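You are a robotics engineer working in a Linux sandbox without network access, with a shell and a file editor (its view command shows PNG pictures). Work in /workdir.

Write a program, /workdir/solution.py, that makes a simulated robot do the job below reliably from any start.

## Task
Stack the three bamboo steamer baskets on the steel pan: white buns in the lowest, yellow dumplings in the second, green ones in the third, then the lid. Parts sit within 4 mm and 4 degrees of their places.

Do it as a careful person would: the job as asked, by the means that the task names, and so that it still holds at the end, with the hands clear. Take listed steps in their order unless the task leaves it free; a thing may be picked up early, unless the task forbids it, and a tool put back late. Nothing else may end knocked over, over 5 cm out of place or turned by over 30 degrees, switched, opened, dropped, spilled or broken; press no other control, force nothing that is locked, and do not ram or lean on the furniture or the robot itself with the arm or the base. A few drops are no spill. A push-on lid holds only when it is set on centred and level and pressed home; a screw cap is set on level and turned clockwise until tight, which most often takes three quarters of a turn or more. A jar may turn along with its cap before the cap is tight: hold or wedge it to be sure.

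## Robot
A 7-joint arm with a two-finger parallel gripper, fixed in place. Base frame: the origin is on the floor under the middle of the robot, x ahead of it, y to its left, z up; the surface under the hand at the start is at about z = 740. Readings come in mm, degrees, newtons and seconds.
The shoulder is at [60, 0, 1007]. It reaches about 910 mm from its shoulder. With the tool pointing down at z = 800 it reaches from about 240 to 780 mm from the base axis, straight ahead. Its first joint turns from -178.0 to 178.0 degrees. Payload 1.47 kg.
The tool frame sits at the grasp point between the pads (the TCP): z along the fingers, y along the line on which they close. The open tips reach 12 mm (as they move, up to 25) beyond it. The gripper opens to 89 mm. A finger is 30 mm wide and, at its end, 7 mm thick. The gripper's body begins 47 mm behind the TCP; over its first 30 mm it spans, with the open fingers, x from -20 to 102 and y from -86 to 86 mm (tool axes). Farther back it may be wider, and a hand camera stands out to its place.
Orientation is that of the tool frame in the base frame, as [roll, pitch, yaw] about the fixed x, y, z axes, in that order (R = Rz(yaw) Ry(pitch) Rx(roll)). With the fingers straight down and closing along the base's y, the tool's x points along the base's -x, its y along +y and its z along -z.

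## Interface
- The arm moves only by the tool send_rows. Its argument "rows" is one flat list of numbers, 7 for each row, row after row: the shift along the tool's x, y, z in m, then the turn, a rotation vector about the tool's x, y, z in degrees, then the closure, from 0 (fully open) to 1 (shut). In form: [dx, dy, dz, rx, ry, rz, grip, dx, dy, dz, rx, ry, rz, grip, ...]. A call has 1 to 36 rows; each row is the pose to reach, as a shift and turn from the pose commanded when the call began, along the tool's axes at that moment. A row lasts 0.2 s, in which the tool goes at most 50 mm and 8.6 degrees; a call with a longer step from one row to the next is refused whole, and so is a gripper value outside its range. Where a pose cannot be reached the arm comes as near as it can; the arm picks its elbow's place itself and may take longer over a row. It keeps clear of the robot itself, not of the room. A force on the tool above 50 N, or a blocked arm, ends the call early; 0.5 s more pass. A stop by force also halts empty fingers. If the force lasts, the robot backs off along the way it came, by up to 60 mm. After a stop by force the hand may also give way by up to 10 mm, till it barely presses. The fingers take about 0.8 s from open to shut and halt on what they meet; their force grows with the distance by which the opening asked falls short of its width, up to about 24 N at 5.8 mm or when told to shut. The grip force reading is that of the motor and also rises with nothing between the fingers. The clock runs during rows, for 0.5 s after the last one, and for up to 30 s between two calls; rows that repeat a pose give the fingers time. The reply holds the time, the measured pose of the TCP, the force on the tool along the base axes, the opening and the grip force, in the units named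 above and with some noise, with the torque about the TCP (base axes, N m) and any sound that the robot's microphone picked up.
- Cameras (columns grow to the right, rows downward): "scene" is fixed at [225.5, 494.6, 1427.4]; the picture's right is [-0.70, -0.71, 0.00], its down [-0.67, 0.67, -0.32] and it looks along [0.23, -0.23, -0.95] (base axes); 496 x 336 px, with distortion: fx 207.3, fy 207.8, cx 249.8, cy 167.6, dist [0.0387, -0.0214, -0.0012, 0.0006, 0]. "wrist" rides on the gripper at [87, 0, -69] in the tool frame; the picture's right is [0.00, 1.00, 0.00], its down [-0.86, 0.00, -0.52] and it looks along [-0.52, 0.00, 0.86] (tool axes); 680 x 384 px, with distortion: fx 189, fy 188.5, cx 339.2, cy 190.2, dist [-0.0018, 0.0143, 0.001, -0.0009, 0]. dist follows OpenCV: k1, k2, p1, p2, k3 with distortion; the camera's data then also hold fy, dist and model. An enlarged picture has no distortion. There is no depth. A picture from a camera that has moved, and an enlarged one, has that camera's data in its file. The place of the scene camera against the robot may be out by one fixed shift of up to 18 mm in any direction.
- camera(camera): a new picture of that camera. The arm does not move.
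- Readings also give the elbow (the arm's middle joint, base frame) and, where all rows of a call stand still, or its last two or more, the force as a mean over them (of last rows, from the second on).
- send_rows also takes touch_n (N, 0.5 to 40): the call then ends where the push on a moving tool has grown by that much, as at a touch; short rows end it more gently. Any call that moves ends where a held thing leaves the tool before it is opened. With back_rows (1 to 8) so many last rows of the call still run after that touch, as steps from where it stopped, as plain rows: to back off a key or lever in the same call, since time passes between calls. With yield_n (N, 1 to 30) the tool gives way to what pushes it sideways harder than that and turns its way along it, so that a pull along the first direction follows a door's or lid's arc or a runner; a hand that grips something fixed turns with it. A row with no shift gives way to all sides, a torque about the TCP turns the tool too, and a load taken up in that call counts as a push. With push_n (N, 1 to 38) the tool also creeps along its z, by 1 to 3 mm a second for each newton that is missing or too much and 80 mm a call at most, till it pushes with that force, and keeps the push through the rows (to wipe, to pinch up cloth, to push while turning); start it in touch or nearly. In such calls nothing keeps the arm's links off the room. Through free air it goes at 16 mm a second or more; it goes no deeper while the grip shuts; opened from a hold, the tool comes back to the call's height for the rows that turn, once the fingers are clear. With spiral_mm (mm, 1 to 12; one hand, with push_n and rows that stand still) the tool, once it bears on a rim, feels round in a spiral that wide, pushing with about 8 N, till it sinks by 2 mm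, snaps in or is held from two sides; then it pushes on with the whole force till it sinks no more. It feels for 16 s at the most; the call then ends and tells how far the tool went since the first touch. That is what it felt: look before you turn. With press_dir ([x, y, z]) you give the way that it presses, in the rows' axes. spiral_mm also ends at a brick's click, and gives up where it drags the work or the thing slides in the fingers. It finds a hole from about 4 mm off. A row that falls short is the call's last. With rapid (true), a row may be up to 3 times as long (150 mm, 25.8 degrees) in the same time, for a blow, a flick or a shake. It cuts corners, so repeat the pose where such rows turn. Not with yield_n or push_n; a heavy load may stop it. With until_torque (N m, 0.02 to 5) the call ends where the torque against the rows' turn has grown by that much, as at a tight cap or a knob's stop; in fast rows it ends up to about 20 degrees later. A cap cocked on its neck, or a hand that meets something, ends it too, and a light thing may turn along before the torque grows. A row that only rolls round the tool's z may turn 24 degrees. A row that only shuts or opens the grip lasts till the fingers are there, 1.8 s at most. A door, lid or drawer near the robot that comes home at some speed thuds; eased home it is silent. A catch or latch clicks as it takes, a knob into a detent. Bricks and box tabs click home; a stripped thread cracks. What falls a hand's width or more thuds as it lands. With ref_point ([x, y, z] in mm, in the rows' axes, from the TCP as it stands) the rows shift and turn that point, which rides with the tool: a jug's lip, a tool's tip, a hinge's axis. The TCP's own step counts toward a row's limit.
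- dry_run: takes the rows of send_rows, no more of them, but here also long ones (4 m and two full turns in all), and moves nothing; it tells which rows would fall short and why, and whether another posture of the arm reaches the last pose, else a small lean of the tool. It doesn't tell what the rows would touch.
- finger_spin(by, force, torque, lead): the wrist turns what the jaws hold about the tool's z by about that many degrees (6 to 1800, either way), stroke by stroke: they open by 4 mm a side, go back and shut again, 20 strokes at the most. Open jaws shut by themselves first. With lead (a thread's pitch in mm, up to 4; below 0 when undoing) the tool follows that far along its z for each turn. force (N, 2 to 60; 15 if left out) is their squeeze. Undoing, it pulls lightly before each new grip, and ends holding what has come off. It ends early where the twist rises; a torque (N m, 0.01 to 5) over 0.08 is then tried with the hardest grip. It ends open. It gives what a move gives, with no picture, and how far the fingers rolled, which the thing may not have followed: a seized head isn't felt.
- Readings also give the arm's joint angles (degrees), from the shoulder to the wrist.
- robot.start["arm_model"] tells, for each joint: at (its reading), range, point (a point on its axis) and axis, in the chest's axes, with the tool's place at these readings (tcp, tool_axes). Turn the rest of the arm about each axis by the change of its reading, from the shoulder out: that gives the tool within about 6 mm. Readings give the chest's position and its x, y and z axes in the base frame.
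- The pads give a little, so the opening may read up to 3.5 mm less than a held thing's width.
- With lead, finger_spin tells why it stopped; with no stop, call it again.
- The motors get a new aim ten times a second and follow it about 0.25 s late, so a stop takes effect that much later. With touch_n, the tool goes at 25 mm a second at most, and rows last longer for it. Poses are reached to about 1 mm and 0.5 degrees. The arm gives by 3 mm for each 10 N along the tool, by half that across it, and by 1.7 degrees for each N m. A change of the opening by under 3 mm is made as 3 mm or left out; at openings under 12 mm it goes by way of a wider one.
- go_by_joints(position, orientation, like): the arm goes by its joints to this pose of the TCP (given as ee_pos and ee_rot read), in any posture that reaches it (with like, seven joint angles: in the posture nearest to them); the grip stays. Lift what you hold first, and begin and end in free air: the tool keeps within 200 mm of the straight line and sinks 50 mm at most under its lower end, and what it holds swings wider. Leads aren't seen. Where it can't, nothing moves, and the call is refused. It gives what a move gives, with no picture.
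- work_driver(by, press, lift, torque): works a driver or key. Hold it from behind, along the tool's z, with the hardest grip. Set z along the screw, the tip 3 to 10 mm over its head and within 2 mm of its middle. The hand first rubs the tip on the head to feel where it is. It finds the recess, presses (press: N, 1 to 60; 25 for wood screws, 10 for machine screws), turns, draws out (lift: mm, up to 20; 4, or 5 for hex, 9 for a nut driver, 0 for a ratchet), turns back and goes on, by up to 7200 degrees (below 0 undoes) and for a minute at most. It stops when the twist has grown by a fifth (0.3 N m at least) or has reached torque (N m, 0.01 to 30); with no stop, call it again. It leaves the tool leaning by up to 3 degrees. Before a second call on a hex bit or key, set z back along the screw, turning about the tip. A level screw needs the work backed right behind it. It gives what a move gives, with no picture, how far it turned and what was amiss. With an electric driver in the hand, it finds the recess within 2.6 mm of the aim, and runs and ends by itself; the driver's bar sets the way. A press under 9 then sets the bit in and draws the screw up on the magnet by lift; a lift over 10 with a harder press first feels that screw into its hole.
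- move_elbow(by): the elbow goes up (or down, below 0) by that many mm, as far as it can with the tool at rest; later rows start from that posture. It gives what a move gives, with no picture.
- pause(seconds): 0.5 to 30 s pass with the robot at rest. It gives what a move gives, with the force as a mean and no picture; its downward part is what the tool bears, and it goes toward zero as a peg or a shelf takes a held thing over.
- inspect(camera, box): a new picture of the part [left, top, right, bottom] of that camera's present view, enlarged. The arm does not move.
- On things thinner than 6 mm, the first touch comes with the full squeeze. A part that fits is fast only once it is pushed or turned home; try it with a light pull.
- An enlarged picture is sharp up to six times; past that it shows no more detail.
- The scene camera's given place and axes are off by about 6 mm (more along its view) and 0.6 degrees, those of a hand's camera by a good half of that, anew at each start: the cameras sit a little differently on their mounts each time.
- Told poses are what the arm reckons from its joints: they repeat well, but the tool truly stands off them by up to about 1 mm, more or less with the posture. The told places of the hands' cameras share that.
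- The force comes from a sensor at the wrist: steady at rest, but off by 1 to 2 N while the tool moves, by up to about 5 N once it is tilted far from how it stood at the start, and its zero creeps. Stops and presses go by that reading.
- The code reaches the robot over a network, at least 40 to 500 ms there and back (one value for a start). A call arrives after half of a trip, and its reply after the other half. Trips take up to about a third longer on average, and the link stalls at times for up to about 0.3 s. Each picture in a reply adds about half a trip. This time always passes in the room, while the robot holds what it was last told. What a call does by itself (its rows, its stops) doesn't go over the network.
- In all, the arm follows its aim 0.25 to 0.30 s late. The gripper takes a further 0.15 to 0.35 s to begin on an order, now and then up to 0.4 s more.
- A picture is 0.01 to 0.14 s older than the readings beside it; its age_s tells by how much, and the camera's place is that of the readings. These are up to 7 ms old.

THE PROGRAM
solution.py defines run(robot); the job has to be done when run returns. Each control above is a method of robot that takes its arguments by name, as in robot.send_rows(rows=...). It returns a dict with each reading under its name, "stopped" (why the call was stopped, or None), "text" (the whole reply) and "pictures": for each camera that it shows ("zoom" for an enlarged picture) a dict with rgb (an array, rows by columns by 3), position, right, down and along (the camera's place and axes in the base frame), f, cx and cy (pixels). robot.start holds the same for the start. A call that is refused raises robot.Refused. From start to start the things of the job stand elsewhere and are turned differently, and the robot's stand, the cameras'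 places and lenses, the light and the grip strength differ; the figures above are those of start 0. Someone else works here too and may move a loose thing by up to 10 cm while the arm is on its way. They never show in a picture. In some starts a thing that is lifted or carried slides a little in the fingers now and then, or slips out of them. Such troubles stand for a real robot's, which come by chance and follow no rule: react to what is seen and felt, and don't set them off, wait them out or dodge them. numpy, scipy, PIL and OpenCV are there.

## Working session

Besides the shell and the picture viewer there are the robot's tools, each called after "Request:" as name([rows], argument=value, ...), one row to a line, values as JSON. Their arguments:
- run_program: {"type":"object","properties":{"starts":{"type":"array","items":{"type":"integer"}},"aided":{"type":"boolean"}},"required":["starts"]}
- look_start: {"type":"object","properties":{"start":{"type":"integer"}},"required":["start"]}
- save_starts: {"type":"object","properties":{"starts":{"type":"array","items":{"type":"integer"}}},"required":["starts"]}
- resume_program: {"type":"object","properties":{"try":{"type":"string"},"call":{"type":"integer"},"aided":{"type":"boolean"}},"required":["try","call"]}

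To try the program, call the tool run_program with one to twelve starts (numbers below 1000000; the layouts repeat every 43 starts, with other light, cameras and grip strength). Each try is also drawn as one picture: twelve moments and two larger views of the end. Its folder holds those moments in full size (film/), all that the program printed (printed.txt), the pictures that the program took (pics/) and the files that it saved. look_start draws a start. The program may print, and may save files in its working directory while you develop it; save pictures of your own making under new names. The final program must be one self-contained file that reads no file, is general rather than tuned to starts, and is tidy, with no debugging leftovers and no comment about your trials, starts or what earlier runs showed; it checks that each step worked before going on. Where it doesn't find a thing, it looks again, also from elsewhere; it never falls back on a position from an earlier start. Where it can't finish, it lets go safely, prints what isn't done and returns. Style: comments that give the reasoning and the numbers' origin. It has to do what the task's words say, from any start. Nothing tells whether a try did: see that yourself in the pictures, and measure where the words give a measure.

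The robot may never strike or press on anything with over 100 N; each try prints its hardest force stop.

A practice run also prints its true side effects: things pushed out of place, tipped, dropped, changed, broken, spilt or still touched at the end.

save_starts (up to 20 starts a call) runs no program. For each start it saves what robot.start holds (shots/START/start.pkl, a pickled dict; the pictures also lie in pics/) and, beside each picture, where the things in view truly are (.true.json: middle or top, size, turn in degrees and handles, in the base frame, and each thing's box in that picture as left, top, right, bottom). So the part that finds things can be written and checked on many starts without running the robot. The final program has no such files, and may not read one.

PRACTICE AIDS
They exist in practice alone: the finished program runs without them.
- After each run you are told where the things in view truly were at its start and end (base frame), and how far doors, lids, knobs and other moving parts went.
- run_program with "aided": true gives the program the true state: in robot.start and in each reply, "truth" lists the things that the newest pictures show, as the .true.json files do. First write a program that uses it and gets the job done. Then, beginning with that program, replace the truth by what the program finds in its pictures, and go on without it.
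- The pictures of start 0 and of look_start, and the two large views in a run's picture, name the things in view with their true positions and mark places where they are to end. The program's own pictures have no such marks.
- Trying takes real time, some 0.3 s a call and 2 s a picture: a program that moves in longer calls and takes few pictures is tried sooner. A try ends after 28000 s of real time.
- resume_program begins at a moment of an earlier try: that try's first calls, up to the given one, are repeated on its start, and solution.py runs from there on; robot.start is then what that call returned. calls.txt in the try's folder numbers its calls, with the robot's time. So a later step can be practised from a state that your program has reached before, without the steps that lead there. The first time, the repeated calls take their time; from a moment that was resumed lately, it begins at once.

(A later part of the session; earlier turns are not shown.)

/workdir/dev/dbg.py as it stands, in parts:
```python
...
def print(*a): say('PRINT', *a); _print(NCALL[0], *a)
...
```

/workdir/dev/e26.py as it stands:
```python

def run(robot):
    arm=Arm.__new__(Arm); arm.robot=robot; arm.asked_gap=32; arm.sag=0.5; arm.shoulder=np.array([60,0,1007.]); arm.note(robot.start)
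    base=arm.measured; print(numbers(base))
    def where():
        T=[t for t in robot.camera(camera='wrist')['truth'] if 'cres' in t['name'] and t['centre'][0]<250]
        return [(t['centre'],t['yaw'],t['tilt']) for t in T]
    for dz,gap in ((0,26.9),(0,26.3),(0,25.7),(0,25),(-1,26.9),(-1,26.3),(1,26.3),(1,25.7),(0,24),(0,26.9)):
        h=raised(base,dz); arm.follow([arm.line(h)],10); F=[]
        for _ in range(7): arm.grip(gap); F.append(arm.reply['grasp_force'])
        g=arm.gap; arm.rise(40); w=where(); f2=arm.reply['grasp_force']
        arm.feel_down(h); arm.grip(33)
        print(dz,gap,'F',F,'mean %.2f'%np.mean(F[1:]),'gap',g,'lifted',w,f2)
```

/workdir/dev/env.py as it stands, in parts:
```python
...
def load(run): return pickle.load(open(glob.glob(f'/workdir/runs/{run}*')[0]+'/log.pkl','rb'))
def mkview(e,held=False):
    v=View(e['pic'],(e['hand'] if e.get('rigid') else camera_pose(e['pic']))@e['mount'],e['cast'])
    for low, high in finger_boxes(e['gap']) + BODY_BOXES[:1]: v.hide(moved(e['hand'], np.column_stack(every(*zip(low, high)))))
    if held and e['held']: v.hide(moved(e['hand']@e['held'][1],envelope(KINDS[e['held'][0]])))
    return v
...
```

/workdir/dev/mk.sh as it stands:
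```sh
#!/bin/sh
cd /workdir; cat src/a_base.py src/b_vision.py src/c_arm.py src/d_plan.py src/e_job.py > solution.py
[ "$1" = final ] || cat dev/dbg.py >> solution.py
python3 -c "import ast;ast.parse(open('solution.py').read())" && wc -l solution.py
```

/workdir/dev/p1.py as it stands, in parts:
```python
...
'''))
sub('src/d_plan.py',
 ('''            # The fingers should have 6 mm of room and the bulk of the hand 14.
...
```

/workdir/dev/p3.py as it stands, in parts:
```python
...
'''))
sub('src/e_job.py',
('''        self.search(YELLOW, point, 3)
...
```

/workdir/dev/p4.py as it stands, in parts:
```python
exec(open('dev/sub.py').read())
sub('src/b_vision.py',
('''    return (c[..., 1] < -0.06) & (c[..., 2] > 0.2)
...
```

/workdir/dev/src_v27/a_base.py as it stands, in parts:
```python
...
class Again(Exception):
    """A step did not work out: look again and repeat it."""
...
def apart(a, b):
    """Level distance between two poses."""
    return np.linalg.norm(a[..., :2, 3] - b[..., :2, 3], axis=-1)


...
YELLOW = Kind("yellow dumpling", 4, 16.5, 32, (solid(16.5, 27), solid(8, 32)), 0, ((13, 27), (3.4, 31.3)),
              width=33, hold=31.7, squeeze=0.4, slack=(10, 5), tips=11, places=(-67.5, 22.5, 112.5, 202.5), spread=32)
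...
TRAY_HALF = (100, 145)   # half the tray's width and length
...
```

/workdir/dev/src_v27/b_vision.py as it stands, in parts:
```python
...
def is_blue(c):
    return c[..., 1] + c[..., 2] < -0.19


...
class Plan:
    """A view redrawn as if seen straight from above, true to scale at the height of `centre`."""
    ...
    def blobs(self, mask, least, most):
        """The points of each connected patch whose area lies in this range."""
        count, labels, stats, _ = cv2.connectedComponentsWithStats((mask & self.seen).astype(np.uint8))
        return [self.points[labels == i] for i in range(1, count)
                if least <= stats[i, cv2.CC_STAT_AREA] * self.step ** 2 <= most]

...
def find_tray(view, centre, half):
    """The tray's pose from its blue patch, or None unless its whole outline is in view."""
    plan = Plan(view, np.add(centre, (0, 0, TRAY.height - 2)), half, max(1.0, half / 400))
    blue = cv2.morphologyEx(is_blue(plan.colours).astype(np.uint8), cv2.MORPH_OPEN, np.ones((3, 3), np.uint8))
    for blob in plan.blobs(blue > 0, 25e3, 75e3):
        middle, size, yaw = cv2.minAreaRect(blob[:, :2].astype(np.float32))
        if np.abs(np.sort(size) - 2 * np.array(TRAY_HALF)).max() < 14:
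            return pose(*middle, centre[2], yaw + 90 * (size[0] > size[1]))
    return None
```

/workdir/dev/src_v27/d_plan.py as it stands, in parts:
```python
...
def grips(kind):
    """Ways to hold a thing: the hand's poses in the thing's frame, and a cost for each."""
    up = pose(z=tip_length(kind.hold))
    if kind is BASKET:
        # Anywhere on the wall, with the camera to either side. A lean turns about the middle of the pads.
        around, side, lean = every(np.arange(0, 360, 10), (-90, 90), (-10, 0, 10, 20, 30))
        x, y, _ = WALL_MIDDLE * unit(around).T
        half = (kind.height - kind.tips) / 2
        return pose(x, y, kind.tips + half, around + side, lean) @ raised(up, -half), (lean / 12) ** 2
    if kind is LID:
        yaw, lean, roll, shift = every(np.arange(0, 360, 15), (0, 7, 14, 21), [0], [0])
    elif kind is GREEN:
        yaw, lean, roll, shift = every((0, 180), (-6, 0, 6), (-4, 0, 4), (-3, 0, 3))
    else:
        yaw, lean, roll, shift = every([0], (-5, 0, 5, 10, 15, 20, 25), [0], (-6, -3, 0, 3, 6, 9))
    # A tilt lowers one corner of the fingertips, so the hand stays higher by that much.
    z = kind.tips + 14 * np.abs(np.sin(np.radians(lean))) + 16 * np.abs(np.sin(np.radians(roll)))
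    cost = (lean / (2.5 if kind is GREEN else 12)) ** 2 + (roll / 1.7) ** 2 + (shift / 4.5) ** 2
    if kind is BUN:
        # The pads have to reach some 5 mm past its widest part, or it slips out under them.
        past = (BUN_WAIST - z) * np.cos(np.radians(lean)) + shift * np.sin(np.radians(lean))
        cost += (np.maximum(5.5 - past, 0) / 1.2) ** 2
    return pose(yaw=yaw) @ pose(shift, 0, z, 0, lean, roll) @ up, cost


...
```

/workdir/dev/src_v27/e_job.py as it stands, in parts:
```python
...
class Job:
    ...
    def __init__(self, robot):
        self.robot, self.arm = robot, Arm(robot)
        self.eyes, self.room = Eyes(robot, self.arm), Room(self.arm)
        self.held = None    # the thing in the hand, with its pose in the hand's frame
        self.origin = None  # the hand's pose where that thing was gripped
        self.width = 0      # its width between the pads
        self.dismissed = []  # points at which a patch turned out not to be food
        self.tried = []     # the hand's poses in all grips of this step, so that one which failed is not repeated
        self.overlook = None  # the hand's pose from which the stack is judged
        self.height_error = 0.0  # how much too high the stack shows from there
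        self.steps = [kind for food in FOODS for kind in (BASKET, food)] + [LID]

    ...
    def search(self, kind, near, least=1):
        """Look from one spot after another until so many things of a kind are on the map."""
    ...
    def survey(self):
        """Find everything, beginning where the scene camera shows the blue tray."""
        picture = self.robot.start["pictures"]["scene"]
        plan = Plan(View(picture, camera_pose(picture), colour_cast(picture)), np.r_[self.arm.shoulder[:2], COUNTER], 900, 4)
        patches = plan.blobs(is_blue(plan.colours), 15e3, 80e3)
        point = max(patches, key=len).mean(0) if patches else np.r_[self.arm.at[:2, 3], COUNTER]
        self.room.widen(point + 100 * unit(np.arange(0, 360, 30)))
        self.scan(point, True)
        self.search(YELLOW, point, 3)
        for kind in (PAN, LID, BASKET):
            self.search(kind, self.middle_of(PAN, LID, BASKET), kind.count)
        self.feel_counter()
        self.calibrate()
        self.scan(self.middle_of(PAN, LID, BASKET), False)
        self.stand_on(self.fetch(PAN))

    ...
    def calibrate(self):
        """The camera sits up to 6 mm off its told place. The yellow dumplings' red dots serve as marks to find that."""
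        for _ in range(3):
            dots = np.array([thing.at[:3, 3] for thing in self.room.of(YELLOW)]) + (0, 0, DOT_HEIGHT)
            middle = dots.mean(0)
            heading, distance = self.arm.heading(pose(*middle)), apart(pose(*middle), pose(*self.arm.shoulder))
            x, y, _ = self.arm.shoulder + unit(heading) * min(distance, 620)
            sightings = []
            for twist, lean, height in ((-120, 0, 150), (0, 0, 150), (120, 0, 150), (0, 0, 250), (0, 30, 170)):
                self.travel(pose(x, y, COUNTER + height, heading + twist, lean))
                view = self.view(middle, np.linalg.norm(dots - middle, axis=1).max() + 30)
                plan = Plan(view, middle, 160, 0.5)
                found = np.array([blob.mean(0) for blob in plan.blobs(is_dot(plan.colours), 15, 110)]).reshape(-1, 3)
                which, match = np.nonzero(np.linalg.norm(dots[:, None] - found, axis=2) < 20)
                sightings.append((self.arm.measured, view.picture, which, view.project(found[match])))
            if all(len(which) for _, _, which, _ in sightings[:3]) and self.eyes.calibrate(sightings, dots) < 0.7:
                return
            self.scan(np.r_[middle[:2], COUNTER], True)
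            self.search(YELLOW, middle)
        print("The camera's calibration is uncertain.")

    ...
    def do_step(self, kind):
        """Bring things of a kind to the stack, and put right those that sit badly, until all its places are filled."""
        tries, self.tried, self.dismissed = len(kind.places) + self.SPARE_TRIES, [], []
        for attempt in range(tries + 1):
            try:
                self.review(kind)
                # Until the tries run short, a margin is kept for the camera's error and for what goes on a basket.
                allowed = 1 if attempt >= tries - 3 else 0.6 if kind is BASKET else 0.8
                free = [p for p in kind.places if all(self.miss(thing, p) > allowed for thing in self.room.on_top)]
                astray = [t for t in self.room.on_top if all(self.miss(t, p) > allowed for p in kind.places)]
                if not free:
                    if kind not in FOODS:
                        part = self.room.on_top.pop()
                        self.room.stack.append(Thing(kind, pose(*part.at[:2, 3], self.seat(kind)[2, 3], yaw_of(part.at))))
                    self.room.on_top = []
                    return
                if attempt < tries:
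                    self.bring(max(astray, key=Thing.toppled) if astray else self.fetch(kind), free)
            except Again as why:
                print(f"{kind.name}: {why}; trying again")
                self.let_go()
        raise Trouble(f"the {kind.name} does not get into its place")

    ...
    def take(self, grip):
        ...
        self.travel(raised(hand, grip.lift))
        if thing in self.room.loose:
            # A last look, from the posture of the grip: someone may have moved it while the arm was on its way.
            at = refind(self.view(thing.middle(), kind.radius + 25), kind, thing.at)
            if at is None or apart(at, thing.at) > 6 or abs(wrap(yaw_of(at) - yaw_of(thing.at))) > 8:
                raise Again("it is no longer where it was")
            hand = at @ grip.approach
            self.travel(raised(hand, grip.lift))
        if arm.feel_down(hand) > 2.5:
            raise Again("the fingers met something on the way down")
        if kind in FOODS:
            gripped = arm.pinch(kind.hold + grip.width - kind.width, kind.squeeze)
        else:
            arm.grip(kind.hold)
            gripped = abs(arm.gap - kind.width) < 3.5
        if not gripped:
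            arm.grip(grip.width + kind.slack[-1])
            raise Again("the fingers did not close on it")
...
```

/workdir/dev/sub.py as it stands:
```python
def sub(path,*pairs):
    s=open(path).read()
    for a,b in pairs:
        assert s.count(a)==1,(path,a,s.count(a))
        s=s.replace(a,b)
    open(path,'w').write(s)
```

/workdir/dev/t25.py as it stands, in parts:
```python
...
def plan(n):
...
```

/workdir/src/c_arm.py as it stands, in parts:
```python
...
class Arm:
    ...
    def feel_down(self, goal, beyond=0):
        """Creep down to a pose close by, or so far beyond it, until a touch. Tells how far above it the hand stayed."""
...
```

Request:
resume_program(try="055_start38", call=346, aided=true)

```text
start 38: the program ran to its end; ended at 913 s after 119 calls; force stops 0; side effects: ds jiao2 broken; picture: runs/056_start38/film.png
truly, at the start (base frame, mm): steel steamer pan middle [383.0, 489.0, 767.0], turned -7.0 degrees; bamboo basket middle [374.0, 238.0, 768.0], turned -48.0 degrees; pork bun middle [157.0, 762.0, 759.0], turned -41.0 degrees; pork bun middle [263.0, 698.0, 759.0], turned -29.0 degrees; pork bun middle [188.0, 693.0, 759.0], turned -17.0 degrees; bamboo basket middle [521.0, 358.0, 768.0], turned -20.0 degrees; open dumpling middle [116.0, 694.0, 760.0], turned -41.0 degrees; open dumpling middle [222.0, 629.0, 760.0], turned -29.0 degrees; open dumpling middle [80.0, 639.0, 760.0], turned -17.0 degrees; open dumpling middle [150.0, 630.0, 760.0], turned -5.0 degrees; bamboo basket middle [550.0, 176.0, 768.0], turned 8.0 degrees; crescent dumpling middle [176.0, 568.0, 758.0], turned -41.0 degrees; crescent dumpling middle [61.0, 570.0, 758.0], turned -29.0 degrees; crescent dumpling middle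 [132.0, 523.0, 758.0], turned -17.0 degrees; woven steamer lid middle [236.0, 363.0, 766.0], turned 140.0 degrees; blue dim sum tray middle [156.0, 640.0, 746.0], turned -31.0 degrees
truly, at the end (base frame, mm): steel steamer pan middle [383.0, 489.0, 767.0], turned -7.0 degrees; bamboo basket middle [382.0, 490.0, 912.0], turned -8.0 degrees; bamboo basket middle [383.0, 490.0, 814.0], turned -7.0 degrees; open dumpling middle [414.0, 498.0, 862.0], turned 116.0 degrees; bamboo basket middle [383.0, 490.0, 863.0], turned -8.0 degrees; crescent dumpling middle [355.0, 511.0, 909.0], turned -126.0 degrees; crescent dumpling middle [380.0, 457.0, 909.0], turned -8.0 degrees; crescent dumpling middle [132.0, 523.0, 758.0], turned -13.0 degrees; woven steamer lid middle [236.0, 363.0, 766.0], turned 140.0 degrees; blue dim sum tray middle [156.0, 640.0, 746.0], turned -31.0 degrees; red gift box right inner wall middle [-46.0, 732.0, 741.0], turned to 0.0 degrees (shut 90.0, open 0.0); red gift box right wall top middle [-68.0, 754.0, 741.0], turned to 0.0 degrees (shut 90.0, open 0.0); red gift box right outer wall middle [-89.0, 775.0, 741.0], turned to -0.0 degrees (shut 90.0, open 0.0); red gift box right front ear middle [-153.0, 720.0, 741.0], turned to -0.0 degrees (shut 90.0, open 0.0); red gift box right lid wing middle [17.0, 909.0, 741.0], turned to 0.0 degrees (shut 90.0, open 0.0)
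truly, parts that move: red gift box right inner wall turns from 90 (shut) to 0 (open) degrees: 0 at the start, 0 to 0 on the way, 0 at the end; red gift box right wall top turns from 90 (shut) to 0 (open) degrees: 0 at the start, 0 to 0 on the way, 0 at the end; red gift box right outer wall turns from 90 (shut) to 0 (open) degrees: -0 at the start, -0 to -0 on the way, -0 at the end; red gift box right front ear turns from 90 (shut) to 0 (open) degrees: -0 at the start, -0 to -0 on the way, -0 at the end; red gift box right lid wing turns from 90 (shut) to 0 (open) degrees: 0 at the start, 0 to 0 on the way, 0 at the end
[135.2 523.2 772.6 -16.8  -0.   -3.9]
0 26.9 F [0.6, 0.7, 0.5, 0.5, 0.5, 0.2, 0.4] mean 0.47 gap 26.8 lifted [([132.0, 522.0, 758.0], -16.0, 0)] 0.2
0 26.3 F [1.5, 0.7, 0.3, 0.7, 0.9, 0.5, 0.6] mean 0.62 gap 26.4 lifted [([132.0, 523.0, 758.0], -14.0, 0)] 0.0
0 25.7 F [0.0, 0.1, 0.1, 0.1, 0.1, 0.1, 0.1] mean 0.10 gap 25.6 lifted [([132.0, 523.0, 758.0], -14.0, 1)] 0.0
0 25 F [0.4, 0.2, 0.6, 0.0, 0.5, 0.2, 0.0] mean 0.25 gap 24.8 lifted [([132.0, 523.0, 758.0], -14.0, 1)] 0.0
-1 26.9 F [0.1, 0.1, 0.1, 0.1, 0.0, 0.1, 0.1] mean 0.08 gap 26.8 lifted [([132.0, 523.0, 758.0], -14.0, 1)] 0.0
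-1 26.3 F [0.0, 0.1, 0.0, 0.1, 0.0, 0.0, 0.1] mean 0.05 gap 26.0 lifted [([132.0, 524.0, 758.0], -14.0, 1)] 0.1
1 26.3 F [0.0, 0.1, 0.1, 0.0, 0.0, 0.1, 0.0] mean 0.05 gap 26.0 lifted [([132.0, 524.0, 758.0], -14.0, 1)] 0.1
1 25.7 F [0.0, 0.0, 0.0, 0.1, 0.1, 0.0, 0.1] mean 0.05 gap 26.0 lifted [([132.0, 523.0, 758.0], -14.0, 1)] 0.1
0 24 F [0.8, 0.2, 0.8, 0.4, 0.9, 0.2, 0.7] mean 0.53 gap 24.4 lifted [([132.0, 523.0, 758.0], -14.0, 1)] 0.2
0 26.9 F [0.1, 0.1, 0.0, 0.0, 0.0, 0.1, 0.1] mean 0.05 gap 27.2 lifted [([132.0, 523.0, 758.0], -13.0, 1)] 0.0
```

```bash
cd /workdir; ls -lt dev/e*.py | head -12; cat dev/e23.py; for d in runs/043*; do echo $d; cut -c1-250 $d/printed.txt | head -30; done
```

```text
-rw-r--r-- 1 agent agent  815 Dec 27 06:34 dev/e26.py
-rw-r--r-- 1 agent agent 1433 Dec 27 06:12 dev/e25.py
-rw-r--r-- 1 agent agent 2597 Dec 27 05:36 dev/e24.py
-rw-r--r-- 1 agent agent 1661 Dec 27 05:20 dev/e23.py
-rw-r--r-- 1 agent agent 1936 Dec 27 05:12 dev/e22.py
-rw-r--r-- 1 agent agent 1654 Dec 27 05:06 dev/e21.py
-rw-r--r-- 1 agent agent  493 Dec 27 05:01 dev/e20.py
-rw-r--r-- 1 agent agent 1080 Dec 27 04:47 dev/env.py
-rw-r--r-- 1 agent agent 1819 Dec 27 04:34 dev/e19.py
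-rw-r--r-- 1 agent agent 1851 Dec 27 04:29 dev/e18.py
-rw-r--r-- 1 agent agent 2281 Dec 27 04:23 dev/e17.py
-rw-r--r-- 1 agent agent 1341 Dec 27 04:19 dev/e16.py
def run(robot):
    job=Job(robot); arm=job.arm
    np.set_printoptions(precision=1, suppress=True, linewidth=200)
    job.survey(); near=(523,224); D=[]
    job.travel(pose(*near,900,25))
    def truth():
        T=robot.camera(camera='wrist')['truth']; t=min([t for t in T if 'basket' in t['name']],key=lambda t:np.linalg.norm(np.array(t['centre'][:2])-near)); return np.array(t['centre'][:2])
    for gap,depth,lean,roll,ang in CONDS:
        arm.grip(gap); res=[]
        for side in (-1,1):
            c=np.r_[truth(),740]; yaw=25; tl=tip_length(gap); U=side*unit(yaw+ang)
            def hand(r,u=0): return pose(*(c+U*r+(0,0,57-depth+u)),yaw,lean*side,roll*side)@pose(z=tl)
            def room(h,c):
                job.room.loose=[]; job.room.stack=[Thing(BASKET,pose(*c[:2],740))]
                return job.room.clearance(moved(h[None],np.vstack(hand_points(gap))),None)[0]
            r=next(r for r in np.arange(0,60,.5) if room(hand(r),c)<0)
            arm.follow([arm.line(hand(0,depth+10))],15); arm.follow([arm.line(hand(0))],15)
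            for more in (6,7.4):
                arm.follow([arm.line(hand(r+more))],4); p=truth(); res.append((arm.measured@pose(z=-tl))[:2,3]@U[:2]-p@U[:2]); D.append((gap,arm.measured,p))
            arm.follow([arm.line(hand(4))],15); arm.follow([arm.line(hand(4,depth+10))],15)
        print('gap',gap,'depth',depth,'lean',lean,'roll',roll,'ang',ang,'model',r,'true',np.array(res))
    import pickle; pickle.dump(D,open('D.pkl','wb'))
CONDS=[(49,30,0,0,0),(49,40,0,0,0),(49,43,0,0,0),(49,41,-10,0,0),(49,41,10,0,0),(49,43,0,0,30),(38,35,0,0,0),(38,35,-10,0,0),(32,43,0,0,90),(32,42,0,10,90),(32,43,0,0,60)]
runs/043_start4
white bun [296. 653.] 42.1: 42.5/1.0 42.5/0.3 42.8/0.6 *42.5/0.4 42.5/0.6 42.8/0.8 42.8/0.5 42.8/0.3
white bun [368. 629.] 41.6: 42.1/0.6 *42.1/0.7 *42.5/0.3 41.8/0.9 42.1/0.6 *41.8/0.6 42.1/1.0 *42.1/0.4
white bun [294. 728.] 41.1: *41.0/0.2 41.8/1.2 *41.8/1.4 41.8/0.9 *41.0/0.8 41.8/0.8 *41.8/1.7 *41.8/1.1
yellow dumpling [237. 608.] 31.6: 31.7/1.0 32.0/0.8 32.4/0.7 31.7/0.7 32.0/0.7 32.0/0.6 31.7/0.8 *31.7/0.6
yellow dumpling [229. 680.] 31.3: *31.7/0.6 31.7/1.0 31.7/0.1 31.7/0.1 *31.7/0.1 32.0/0.6 31.3/0.4 31.7/0.6
yellow dumpling [176. 643.] 31.0: 31.7/1.0 31.3/0.4 31.7/1.0 31.7/0.9 31.3/0.9 31.3/0.7 31.7/0.8 31.3/0.8
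yellow dumpling [304. 581.] 30.5: *31.0/0.6 31.0/0.5 31.3/0.2 30.2/0.5 30.2/1.1 *31.0/0.8 31.3/0.8 31.0/0.0
green dumpling [239. 541.] 26.5: *25.9/0.1 25.9/0.1 25.9/0.0 25.9/0.0 25.9/0.0 25.9/0.0 *25.9/0.1 25.9/0.1
green dumpling [132. 586.] 26.2: *26.3/0.8 *26.3/0.1 26.3/0.0 26.3/0.1 26.3/0.0 26.3/0.1 26.3/0.0 26.3/0.1
green dumpling [180. 515.] 25.8: 25.9/0.8 26.3/1.1 25.2/1.7 26.3/1.2 *25.2/1.5 *25.6/0.5 25.6/0.0 25.6/0.1
runs/043_start5
white bun [230. 561.] 42.1: 42.0/0.5 42.3/0.1 42.3/0.8 42.3/0.3 *42.3/0.2 42.3/0.1 42.9/0.2 42.9/0.1
white bun [213. 635.] 41.6: *42.3/1.1 41.5/0.7 42.0/0.6 42.0/0.6 41.2/1.2 42.0/0.7 42.0/0.1 *41.5/0.4
white bun [305. 551.] 41.1: 40.3/1.2 42.0/1.1 40.9/1.5 40.9/1.4 *41.5/1.4 *40.3/1.4 41.5/1.1 *41.5/1.1
yellow dumpling [159. 576.] 31.6: 31.6/0.6 31.9/0.8 30.4/1.2 31.6/0.7 31.9/0.4 31.9/1.3 31.6/0.5 31.9/0.7
it is no longer where it was
yellow dumpling [113. 529.] 31.0: 31.3/0.6 31.6/0.4 *31.9/0.5 31.3/0.8 31.3/0.7 *31.3/0.5 31.3/1.0 *31.6/0.4
yellow dumpling [180. 507.] 30.5: *30.7/1.1 *30.7/1.1 31.3/0.9 30.7/1.1 31.3/0.8 *30.7/0.1 31.3/0.5 30.4/0.4
green dumpling [141. 404.] 26.5: 26.7/0.8 26.7/0.7 *26.1/0.0 26.1/0.0 26.1/0.1 26.1/0.0 26.1/0.0 26.1/0.1
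green dumpling [194. 441.] 26.2: 26.4/0.9 *26.7/0.4 26.4/1.1 26.7/0.7 *26.4/0.5 26.4/0.2 26.7/0.5 26.7/0.2
green dumpling [ 80. 465.] 25.8: 26.4/1.0 *26.4/0.4 26.4/0.6 25.5/0.6 26.1/0.5 26.1/0.3 26.4/0.2 26.4/0.4
runs/043_start9
it is no longer where it was
white bun [304. 553.] 41.6: 40.8/0.8 *41.7/0.3 42.0/0.6 *42.0/0.6 *42.0/0.4 42.0/0.4 *42.0/0.5 41.1/1.1
white bun [242. 661.] 41.1: 41.7/1.0 40.5/1.2 *41.7/0.3 40.5/1.2 *41.1/0.4 41.1/0.4 *41.7/0.0 40.8/0.5
yellow dumpling [115. 591.] 31.6: 32.0/0.5 *32.0/0.0 32.0/0.1 32.0/0.1 31.3/0.1 32.0/0.0 31.3/0.2 31.3/0.1
yellow dumpling [234. 514.] 31.3: 31.6/0.9 *31.3/0.4 31.3/0.1 31.6/0.5 31.6/0.0 31.6/0.6 31.6/0.0 31.6/0.1
yellow dumpling [172. 621.] 31.0: 31.3/0.9 30.4/1.7 *31.3/0.3 31.3/0.2 31.3/0.1 31.3/0.0 31.6/0.5 31.3/0.0
yellow dumpling [171. 549.] 30.5: 30.8/0.8 30.4/1.4 30.8/1.0 29.9/1.9 29.6/1.5 *30.8/0.6 29.2/1.6 30.4/0.9
green dumpling [ 64. 540.] 26.5: 26.9/0.9 25.2/2.0 26.4/1.1 26.9/1.0 26.9/0.5 25.7/1.4 26.4/0.9 26.9/0.7
green dumpling [165. 482.] 26.2: *26.0/0.1 26.0/0.1 26.0/0.1 26.0/0.0 26.0/0.1 26.0/0.1 26.0/0.0 26.0/0.1
green dumpling [103. 463.] 25.8: *26.0/0.2 26.0/0.2 26.0/0.0 26.0/0.1 26.0/0.0 26.0/0.1 26.0/0.1 26.0/0.1
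```

```bash
cd /workdir; ls runs | sed 's/_start/ /' | awk '{a[$1]=a[$1] " " $2} END{for(k in a) print k, a[k]}' | sort | tail -28; cat dev/e22.py | head -40; cat dev/e21.py | head -40
```

```text
029  5
030  5
031  4 5
032  4 5 9
033  4 5 9
034  4 5 9
035  4 9
036  4 9
037  5
038  4 9
039  1 12 13 14 16 4 8 9
040  4
041  12 16
042  8 9
043  4 5 9
044  1 12 14 16 19 20 22 23
045  16
046  16
047  16
048  16
049  16
050  16
051  24 25 26 27 28 29 30 31 32 34 35 37
052  19 23 31 32
053  19 23 31 32
054  19 23 31 32
055  13 16 2 38 39 40 41 7
056  38
def run(robot):
    job=Job(robot); arm=job.arm
    np.set_printoptions(precision=1, suppress=True, linewidth=200)
    job.survey(); job.do_step(BASKET); job.putting_costs=lambda k,p,w,t=None:(None,np.zeros((1,len(w))))
    kind=YELLOW; spot=(630,330)
    thing=job.fetch(kind); job.tried=[]; job.take(thing,kind.places)
    goal=pose(*spot,740.8,yaw_of(arm.at@job.held.at))@np.linalg.inv(job.held.at)
    job.travel(raised(goal,60)); arm.feel_down(goal); job.release(); arm.rise(20)
    def truth(name,near):
        T=robot.camera(camera='wrist')['truth']; t=min([t for t in T if name in t['name']],key=lambda t:np.linalg.norm(np.array(t['centre'][:2])-near)); return np.array(t['centre'][:2])
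    def probe(name,near,R,h,xo,side,yaw,gap,y0,ys,up):
        c=np.r_[truth(name,near),740]; X,Y=unit(yaw),unit(yaw+90); tl=tip_length(gap)
        def hand(y,u=0): return pose(*(c-side*Y*(y+gap/2)-X*xo+(0,0,h+u+tl)),yaw)
        arm.follow([arm.line(hand(y0,up))],25); arm.follow([arm.line(hand(y0))],15); out=[]
        for y in ys:
            arm.follow([arm.line(hand(y))],3); p=truth(name,near)-arm.measured[:2,3]
            out.append((p@X[:2],side*p@Y[:2]-arm.gap/2-R))
        arm.follow([arm.line(hand(y0))],15); arm.follow([arm.line(hand(y0,up))],15)
        return np.array(out).T
    arm.grip(38)
    for xo in (-27,-22,-17,-12,-6,6,12,17,22,27):
        for side in (-1,1):
            e=np.sqrt(max(16.5**2-max(abs(xo)-15,0)**2,0))
            o=probe('open',spot,0,7,xo,side,40,38,40,(e+5,e+3.7),45); print('yellow side',side,'x',o[0],'y',o[1])
    arm.rise(60); near=(523,224); job.travel(pose(*near,900,40))
    for gap,depths in ((38,(4,6,8,10,13,18,25,35,45,54)),(54,(6,10,25,45))):
        arm.grip(gap)
        for d in depths:
            res=[]
            for side in (-1,1): res.append(probe('basket',near,69.3,57-d,0,side,110,gap,69+28,(69+4,69+2.6),d+15)[1])
            print('basket gap',gap,'depth',d,*res)
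def run(robot):
    job=Job(robot); arm=job.arm
    np.set_printoptions(precision=1, suppress=True, linewidth=200)
    job.survey(); job.do_step(BASKET); job.putting_costs=lambda k,p,w,t=None:(None,np.zeros((1,len(w))))
    for kind,spot in CONDS:
        thing=job.fetch(kind); job.tried=[]; job.take(thing,kind.places)
        goal=pose(*spot,740.8,yaw_of(arm.at@job.held.at))@np.linalg.inv(job.held.at)
        job.travel(raised(goal,60)); arm.feel_down(goal); job.release(); arm.rise(20)
        def truth():
            T=robot.camera(camera='wrist')['truth']; t=min([t for t in T if t['name'].split()[-1] in('bun','dumpling')],key=lambda t:np.linalg.norm(np.array(t['centre'][:2])-spot)); return np.array(t['centre'][:2]),t['tilt']
        arm.grip(38); yaw=40; Y=unit(yaw+90)
        for lean in (0,20):
          for i,h in enumerate(HS[kind]):
            side=1 if i%2 else -1
            c,_=truth(); c=np.r_[c,740]
            def hand(y,up=0): return pose(*(c-side*Y*y+(0,0,h+up)),yaw,lean)@pose(z=tip_length(38))
            y0=19+kind.radius+20
            arm.follow([arm.line(hand(y0,45)),],25); arm.follow([arm.line(hand(y0))],15); out=[]
            for y in (19+kind.radius+4,19+kind.radius+2.6,19+kind.radius+1.3):
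                arm.follow([arm.line(hand(y))],2); p,tilt=truth()
                out.append(side*(p-(arm.measured@pose(z=-24.3))[:2,3])@Y[:2]-arm.gap/2-kind.width/2)
            print(kind.name,'lean',lean,'tips',h,'side',side,np.array(out),'tilt',tilt)
            arm.follow([arm.line(hand(y0))],15); arm.follow([arm.line(hand(y0,45))],15)
CONDS=[(YELLOW,(630,330))]
HS={YELLOW:(7,7,11,11,15,15,19,19,23,23,27,27)}
```

```bash
cd /workdir; python3 - <<'E'
s=open('dev/e26.py').read()
s=s.replace("((0,26.9),(0,26.3),(0,25.7),(0,25),(-1,26.9),(-1,26.3),(1,26.3),(1,25.7),(0,24),(0,26.9))","((-1,26.9),(-0.5,26.9),(0,26.9),(-1,26.9),(-1.5,26.9),(-2,26.9),(-2.5,26.9),(-3,26.9),(-1,27.2),(0,26.9))")
s=s.replace("print(dz,gap,","print(dz,gap,'z %.1f'%z,fz,").replace("g=arm.gap;","g=arm.gap; z=arm.measured[2,3]; fz=arm.reply['force'];")
open('dev/e26.py','w').write(s)
E
sh dev/mk.sh final; cat dev/e26.py >> solution.py
```

```text
1682 solution.py
```

Request:
resume_program(try="055_start38", call=346, aided=true)

```text
start 38: the program ran to its end; ended at 913 s after 120 calls; force stops 0; side effects: none; picture: runs/057_start38/film.png
truly, at the start (base frame, mm): steel steamer pan middle [383.0, 489.0, 767.0], turned -7.0 degrees; bamboo basket middle [374.0, 238.0, 768.0], turned -48.0 degrees; pork bun middle [157.0, 762.0, 759.0], turned -41.0 degrees; pork bun middle [263.0, 698.0, 759.0], turned -29.0 degrees; pork bun middle [188.0, 693.0, 759.0], turned -17.0 degrees; bamboo basket middle [521.0, 358.0, 768.0], turned -20.0 degrees; open dumpling middle [116.0, 694.0, 760.0], turned -41.0 degrees; open dumpling middle [222.0, 629.0, 760.0], turned -29.0 degrees; open dumpling middle [80.0, 639.0, 760.0], turned -17.0 degrees; open dumpling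 middle [150.0, 630.0, 760.0], turned -5.0 degrees; bamboo basket middle [550.0, 176.0, 768.0], turned 8.0 degrees; crescent dumpling middle [176.0, 568.0, 758.0], turned -41.0 degrees; crescent dumpling middle [61.0, 570.0, 758.0], turned -29.0 degrees; crescent dumpling middle [132.0, 523.0, 758.0], turned -17.0 degrees; woven steamer lid middle [236.0, 363.0, 766.0], turned 140.0 degrees; blue dim sum tray middle [156.0, 640.0, 746.0], turned -31.0 degrees
truly, at the end (base frame, mm): steel steamer pan middle [383.0, 489.0, 767.0], turned -7.0 degrees; bamboo basket middle [382.0, 490.0, 912.0], turned -8.0 degrees; bamboo basket middle [383.0, 490.0, 814.0], turned -7.0 degrees; open dumpling middle [414.0, 498.0, 862.0], turned 116.0 degrees; bamboo basket middle [383.0, 490.0, 863.0], turned -8.0 degrees; crescent dumpling middle [355.0, 511.0, 909.0], turned -126.0 degrees; crescent dumpling middle [380.0, 457.0, 909.0], turned -8.0 degrees; crescent dumpling middle [131.0, 523.0, 758.0], turned -14.0 degrees; woven steamer lid middle [236.0, 363.0, 766.0], turned 140.0 degrees; blue dim sum tray middle [156.0, 640.0, 746.0], turned -31.0 degrees; red gift box right inner wall middle [-46.0, 732.0, 741.0], turned to 0.0 degrees (shut 90.0, open 0.0); red gift box right wall top middle [-68.0, 754.0, 741.0], turned to 0.0 degrees (shut 90.0, open 0.0); red gift box right outer wall middle [-89.0, 775.0, 741.0], turned to -0.0 degrees (shut 90.0, open 0.0); red gift box right front ear middle [-153.0, 720.0, 741.0], turned to -0.0 degrees (shut 90.0, open 0.0); red gift box right lid wing middle [17.0, 909.0, 741.0], turned to 0.0 degrees (shut 90.0, open 0.0)
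truly, parts that move: red gift box right inner wall turns from 90 (shut) to 0 (open) degrees: 0 at the start, 0 to 0 on the way, 0 at the end; red gift box right wall top turns from 90 (shut) to 0 (open) degrees: 0 at the start, 0 to 0 on the way, 0 at the end; red gift box right outer wall turns from 90 (shut) to 0 (open) degrees: -0 at the start, -0 to -0 on the way, -0 at the end; red gift box right front ear turns from 90 (shut) to 0 (open) degrees: -0 at the start, -0 to -0 on the way, -0 at the end; red gift box right back ear turns from 90 (shut) to 0 (open) degrees: -0 at the start, -0 to -0 on the way, -0 at the end; red gift box right lid wing turns from 90 (shut) to 0 (open) degrees: 0 at the start, 0 to 0 on the way, 0 at the end
[135.2 523.2 772.6 -16.8  -0.   -3.9]
-1 26.9 z 771.7 [-0.2, -0.4, 0.0] F [1.0, 0.4, 0.7, 0.8, 0.4, 0.1, 0.8] mean 0.53 gap 26.8 lifted [([132.0, 523.0, 798.0], -17.0, 1)] 0.8
-0.5 26.9 z 772.4 [-0.2, -0.2, -0.4] F [0.5, 0.2, 0.5, 0.4, 0.5, 0.6, 0.7] mean 0.48 gap 27.2 lifted [([132.0, 523.0, 758.0], -16.0, 0)] 0.0
0 26.9 z 772.6 [-0.1, -0.3, -0.1] F [0.6, 0.8, 0.0, 0.0, 0.8, 0.7, 0.8] mean 0.52 gap 27.2 lifted [([132.0, 523.0, 758.0], -15.0, 0)] 0.0
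-1 26.9 z 771.5 [-0.2, -0.1, 0.0] F [0.4, 0.7, 0.2, 0.1, 0.5, 0.4, 0.1] mean 0.33 gap 27.2 lifted [([132.0, 523.0, 798.0], -14.0, 1)] 0.3
-1.5 26.9 z 770.5 [-0.3, -0.3, -0.1] F [0.2, 0.3, 0.9, 0.3, 0.3, 0.4, 0.2] mean 0.40 gap 27.6 lifted [([132.0, 523.0, 798.0], -14.0, 0)] 0.7
-2 26.9 z 771.1 [-0.2, -0.2, -0.3] F [0.5, 0.1, 0.6, 0.9, 0.5, 0.5, 0.7] mean 0.55 gap 26.8 lifted [([131.0, 523.0, 798.0], -14.0, 0)] 0.4
-2.5 26.9 z 770.4 [-0.4, -0.2, -0.1] F [0.2, 0.5, 0.4, 0.6, 0.8, 0.6, 0.4] mean 0.55 gap 26.8 lifted [([132.0, 524.0, 798.0], -14.0, 0)] 0.4
-3 26.9 z 769.8 [-0.2, -0.2, -0.1] F [0.6, 0.2, 0.7, 0.5, 0.4, 0.1, 0.1] mean 0.33 gap 27.2 lifted [([132.0, 523.0, 798.0], -14.0, 0)] 0.1
-1 27.2 z 771.6 [-0.3, -0.1, -0.4] F [0.7, 0.4, 0.4, 0.1, 0.2, 0.3, 0.2] mean 0.27 gap 27.2 lifted [([131.0, 523.0, 799.0], -14.0, 0)] 0.5
0 26.9 z 772.7 [-0.1, -0.1, -0.3] F [0.8, 0.6, 0.3, 0.9, 0.3, 1.0, 0.5] mean 0.60 gap 27.2 lifted [([131.0, 522.0, 758.0], -14.0, 0)] 0.0
```

```bash
cd /workdir; python3 - <<'E'
exec(open('dev/sub.py').read())
sub('src/d_plan.py',
('''    # A tilt lowers one corner of the fingertips, so the hand stays higher by that much.
    z = kind.tips + 14 * np.abs(np.sin(np.radians(lean))) + 16 * np.abs(np.sin(np.radians(roll)))
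''','''    # A lean lowers one corner of the fingertips, so the hand stays higher by that much. A roll is made up for only
    # in part, since it also raises one finger, and the food slides off a pad that ends over 4 mm above its foot.
    z = kind.tips + 14 * np.abs(np.sin(np.radians(lean))) + 7 * np.abs(np.sin(np.radians(roll)))
'''))
sub('src/e_job.py',
('''        self.overlook = None ''','''        self.deeper = 0.0   # how much lower than usual the fingers go, once something of this step has slipped
        self.overlook = None '''),
('''        tries, self.tried, self.dismissed = len(kind.places) + self.SPARE_TRIES, [], []
''','''        tries, self.tried, self.dismissed, self.deeper = len(kind.places) + self.SPARE_TRIES, [], [], 0.0
'''),
('''        if arm.feel_down(hand) > 2.5:
''','''        if arm.feel_down(hand, self.deeper) > 2.5:
'''),
('''            self.held = None
            raise Again("it is not in the fingers")
''','''            self.held, self.deeper = None, 1.0
            raise Again("it is not in the fingers")
'''),
('''        self.search(YELLOW, point, 3)
        for kind''','''        self.search(YELLOW, point, 3)
        # Large things are known by their size, which needs a calibrated camera; the hand's true height refines it.
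        self.calibrate()
        for kind'''),
('''"""The camera sits up to 6 mm off its told place. The''','''"""The camera sits up to 12 mm off its told place. The'''))
sub('src/b_vision.py',
('''        if np.abs(np.sort(size) - 2 * np.array(TRAY_HALF)).max() < 14:
''','''        # Before the camera is calibrated, both sides can show up to 6 % too long or too short.
        scale = np.sort(size) / TRAY_HALF / 2
        if np.abs(scale - 1).max() < 0.1 and np.ptp(scale) < 0.045:
'''))
E
cat > dev/t41.py <<'E'
exec(open('/workdir/dev/env.py').read())
S=[]
for d in sorted(glob.glob('runs/055*')+glob.glob('runs/051*')):
    L=pickle.load(open(d+'/log.pkl','rb')); out=[]
    tr=[t for e in L for t in e['truth'] or [] if 'tray' in t['name']]
    if not tr: continue
    c=tr[0]['centre']
    for e in [e for e in L if e['who'][-2] in('scan','notice_food')][:6]:
        v=mkview(e); plan = Plan(v, np.array([c[0],c[1],750.]), 300, 1.0)
        blue = cv2.morphologyEx(is_blue(plan.colours).astype(np.uint8), cv2.MORPH_OPEN, np.ones((3, 3), np.uint8))
        for blob in plan.blobs(blue > 0, 25e3, 75e3):
            m,size,yaw=cv2.minAreaRect(blob[:, :2].astype(np.float32)); s=np.sort(size)/TRAY_HALF/2
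            out.append('%.2f/%.2f(%.0f)'%(*s,np.hypot(m[0]-c[0],m[1]-c[1])))
    print(d[5:],*out)
E
python3 dev/t41.py
```

```text
051_start24 1.03/1.02(2) 1.03/1.02(2) 1.05/1.02(4) 1.02/1.00(3) 1.01/1.00(1) 1.01/1.00(1)
051_start25 1.01/1.01(3) 1.01/1.01(3) 1.02/1.00(2) 1.01/1.00(3) 1.00/1.00(1) 1.00/1.00(1)
051_start26 1.03/1.03(2) 1.03/1.03(2) 1.03/1.03(2) 1.03/1.03(4) 1.03/1.03(5) 1.03/1.03(8)
051_start27 1.01/1.01(5) 1.01/1.01(5) 1.05/1.02(5) 1.03/1.02(4)
051_start28 0.99/0.99(3) 0.99/0.99(2) 0.99/0.98(2) 0.99/0.99(5) 0.98/0.98(5) 0.98/0.68(47)
051_start29 1.01/1.01(3) 1.01/1.01(3) 1.03/1.01(7) 1.02/1.01(5)
051_start30 1.02/1.02(3) 1.03/1.02(3) 1.04/1.02(10) 1.01/1.00(3) 1.00/1.00(0) 1.01/1.00(1)
051_start31 1.00/1.00(2) 1.00/1.00(2) 1.03/1.00(6) 1.02/0.85(26) 1.01/0.99(5) 1.02/1.00(1)
051_start32 1.03/1.02(3) 1.03/1.03(3) 1.03/1.02(6) 1.03/1.02(4) 1.02/1.00(3)
051_start34 0.99/0.99(2) 0.99/0.99(2) 1.01/0.98(8) 0.99/0.98(6) 1.02/0.99(3) 1.00/1.00(0)
051_start35 1.01/1.00(3) 1.01/1.00(3) 1.02/1.00(2) 1.02/1.00(3) 1.00/1.00(0) 1.01/1.00(0)
051_start37 1.00/1.00(2) 1.01/1.00(2) 0.99/0.99(5) 0.99/0.98(11) 0.99/0.99(5) 1.02/1.00(2)
055_start13 1.00/1.00(6) 1.00/1.00(7) 1.03/1.00(8) 1.02/1.00(2) 1.01/1.00(1) 1.01/1.00(1)
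055_start16 1.02/1.02(2) 1.02/1.02(2) 1.04/1.02(7) 1.02/1.00(3) 1.01/1.00(1) 1.01/1.00(1)
055_start2 1.00/1.00(5) 1.00/1.00(5) 1.02/1.00(6) 1.01/1.00(6)
055_start38 1.01/1.01(8) 1.02/1.01(7) 1.02/0.75(29) 1.02/0.86(20) 1.01/1.00(1) 1.01/1.00(1)
055_start39 1.04/1.04(5) 1.04/1.04(4) 1.05/1.04(5) 1.04/1.04(2) 1.05/0.83(22)
055_start40 1.00/1.00(2) 1.00/1.00(2) 0.99/0.99(6) 0.99/0.99(3) 1.01/1.00(3) 1.01/1.01(2)
055_start41 1.00/1.00(1) 1.00/1.00(2) 0.98/1.00(6) 1.00/0.99(3) 1.02/1.00(1)
055_start7 1.00/1.00(5) 1.00/1.00(5) 1.01/0.99(1) 1.02/1.00(4) 1.01/1.01(1)
```

```bash
cd /workdir; python3 - <<'E'
exec(open('dev/sub.py').read())
sub('src/e_job.py',
('''                which, match = np.nonzero(np.linalg.norm(dots[:, None] - found, axis=2) < 20)
''','''                # The dots stand over 60 mm apart.
                which, match = np.nonzero(np.linalg.norm(dots[:, None] - found, axis=2) < 28)
'''))
E
sh dev/mk.sh
cat > dev/sum.sh <<'E'
for d in $(ls -d runs/$1*); do echo "== $d: $(grep -E ' cal ' $d/trace.txt | tail -1 | cut -d' ' -f8-15)"; grep -E "STOP|BLOCKED|HOME|examine|TEXT" $d/trace.txt | cut -c1-200; done
E
```

```text
1762 solution.py
```

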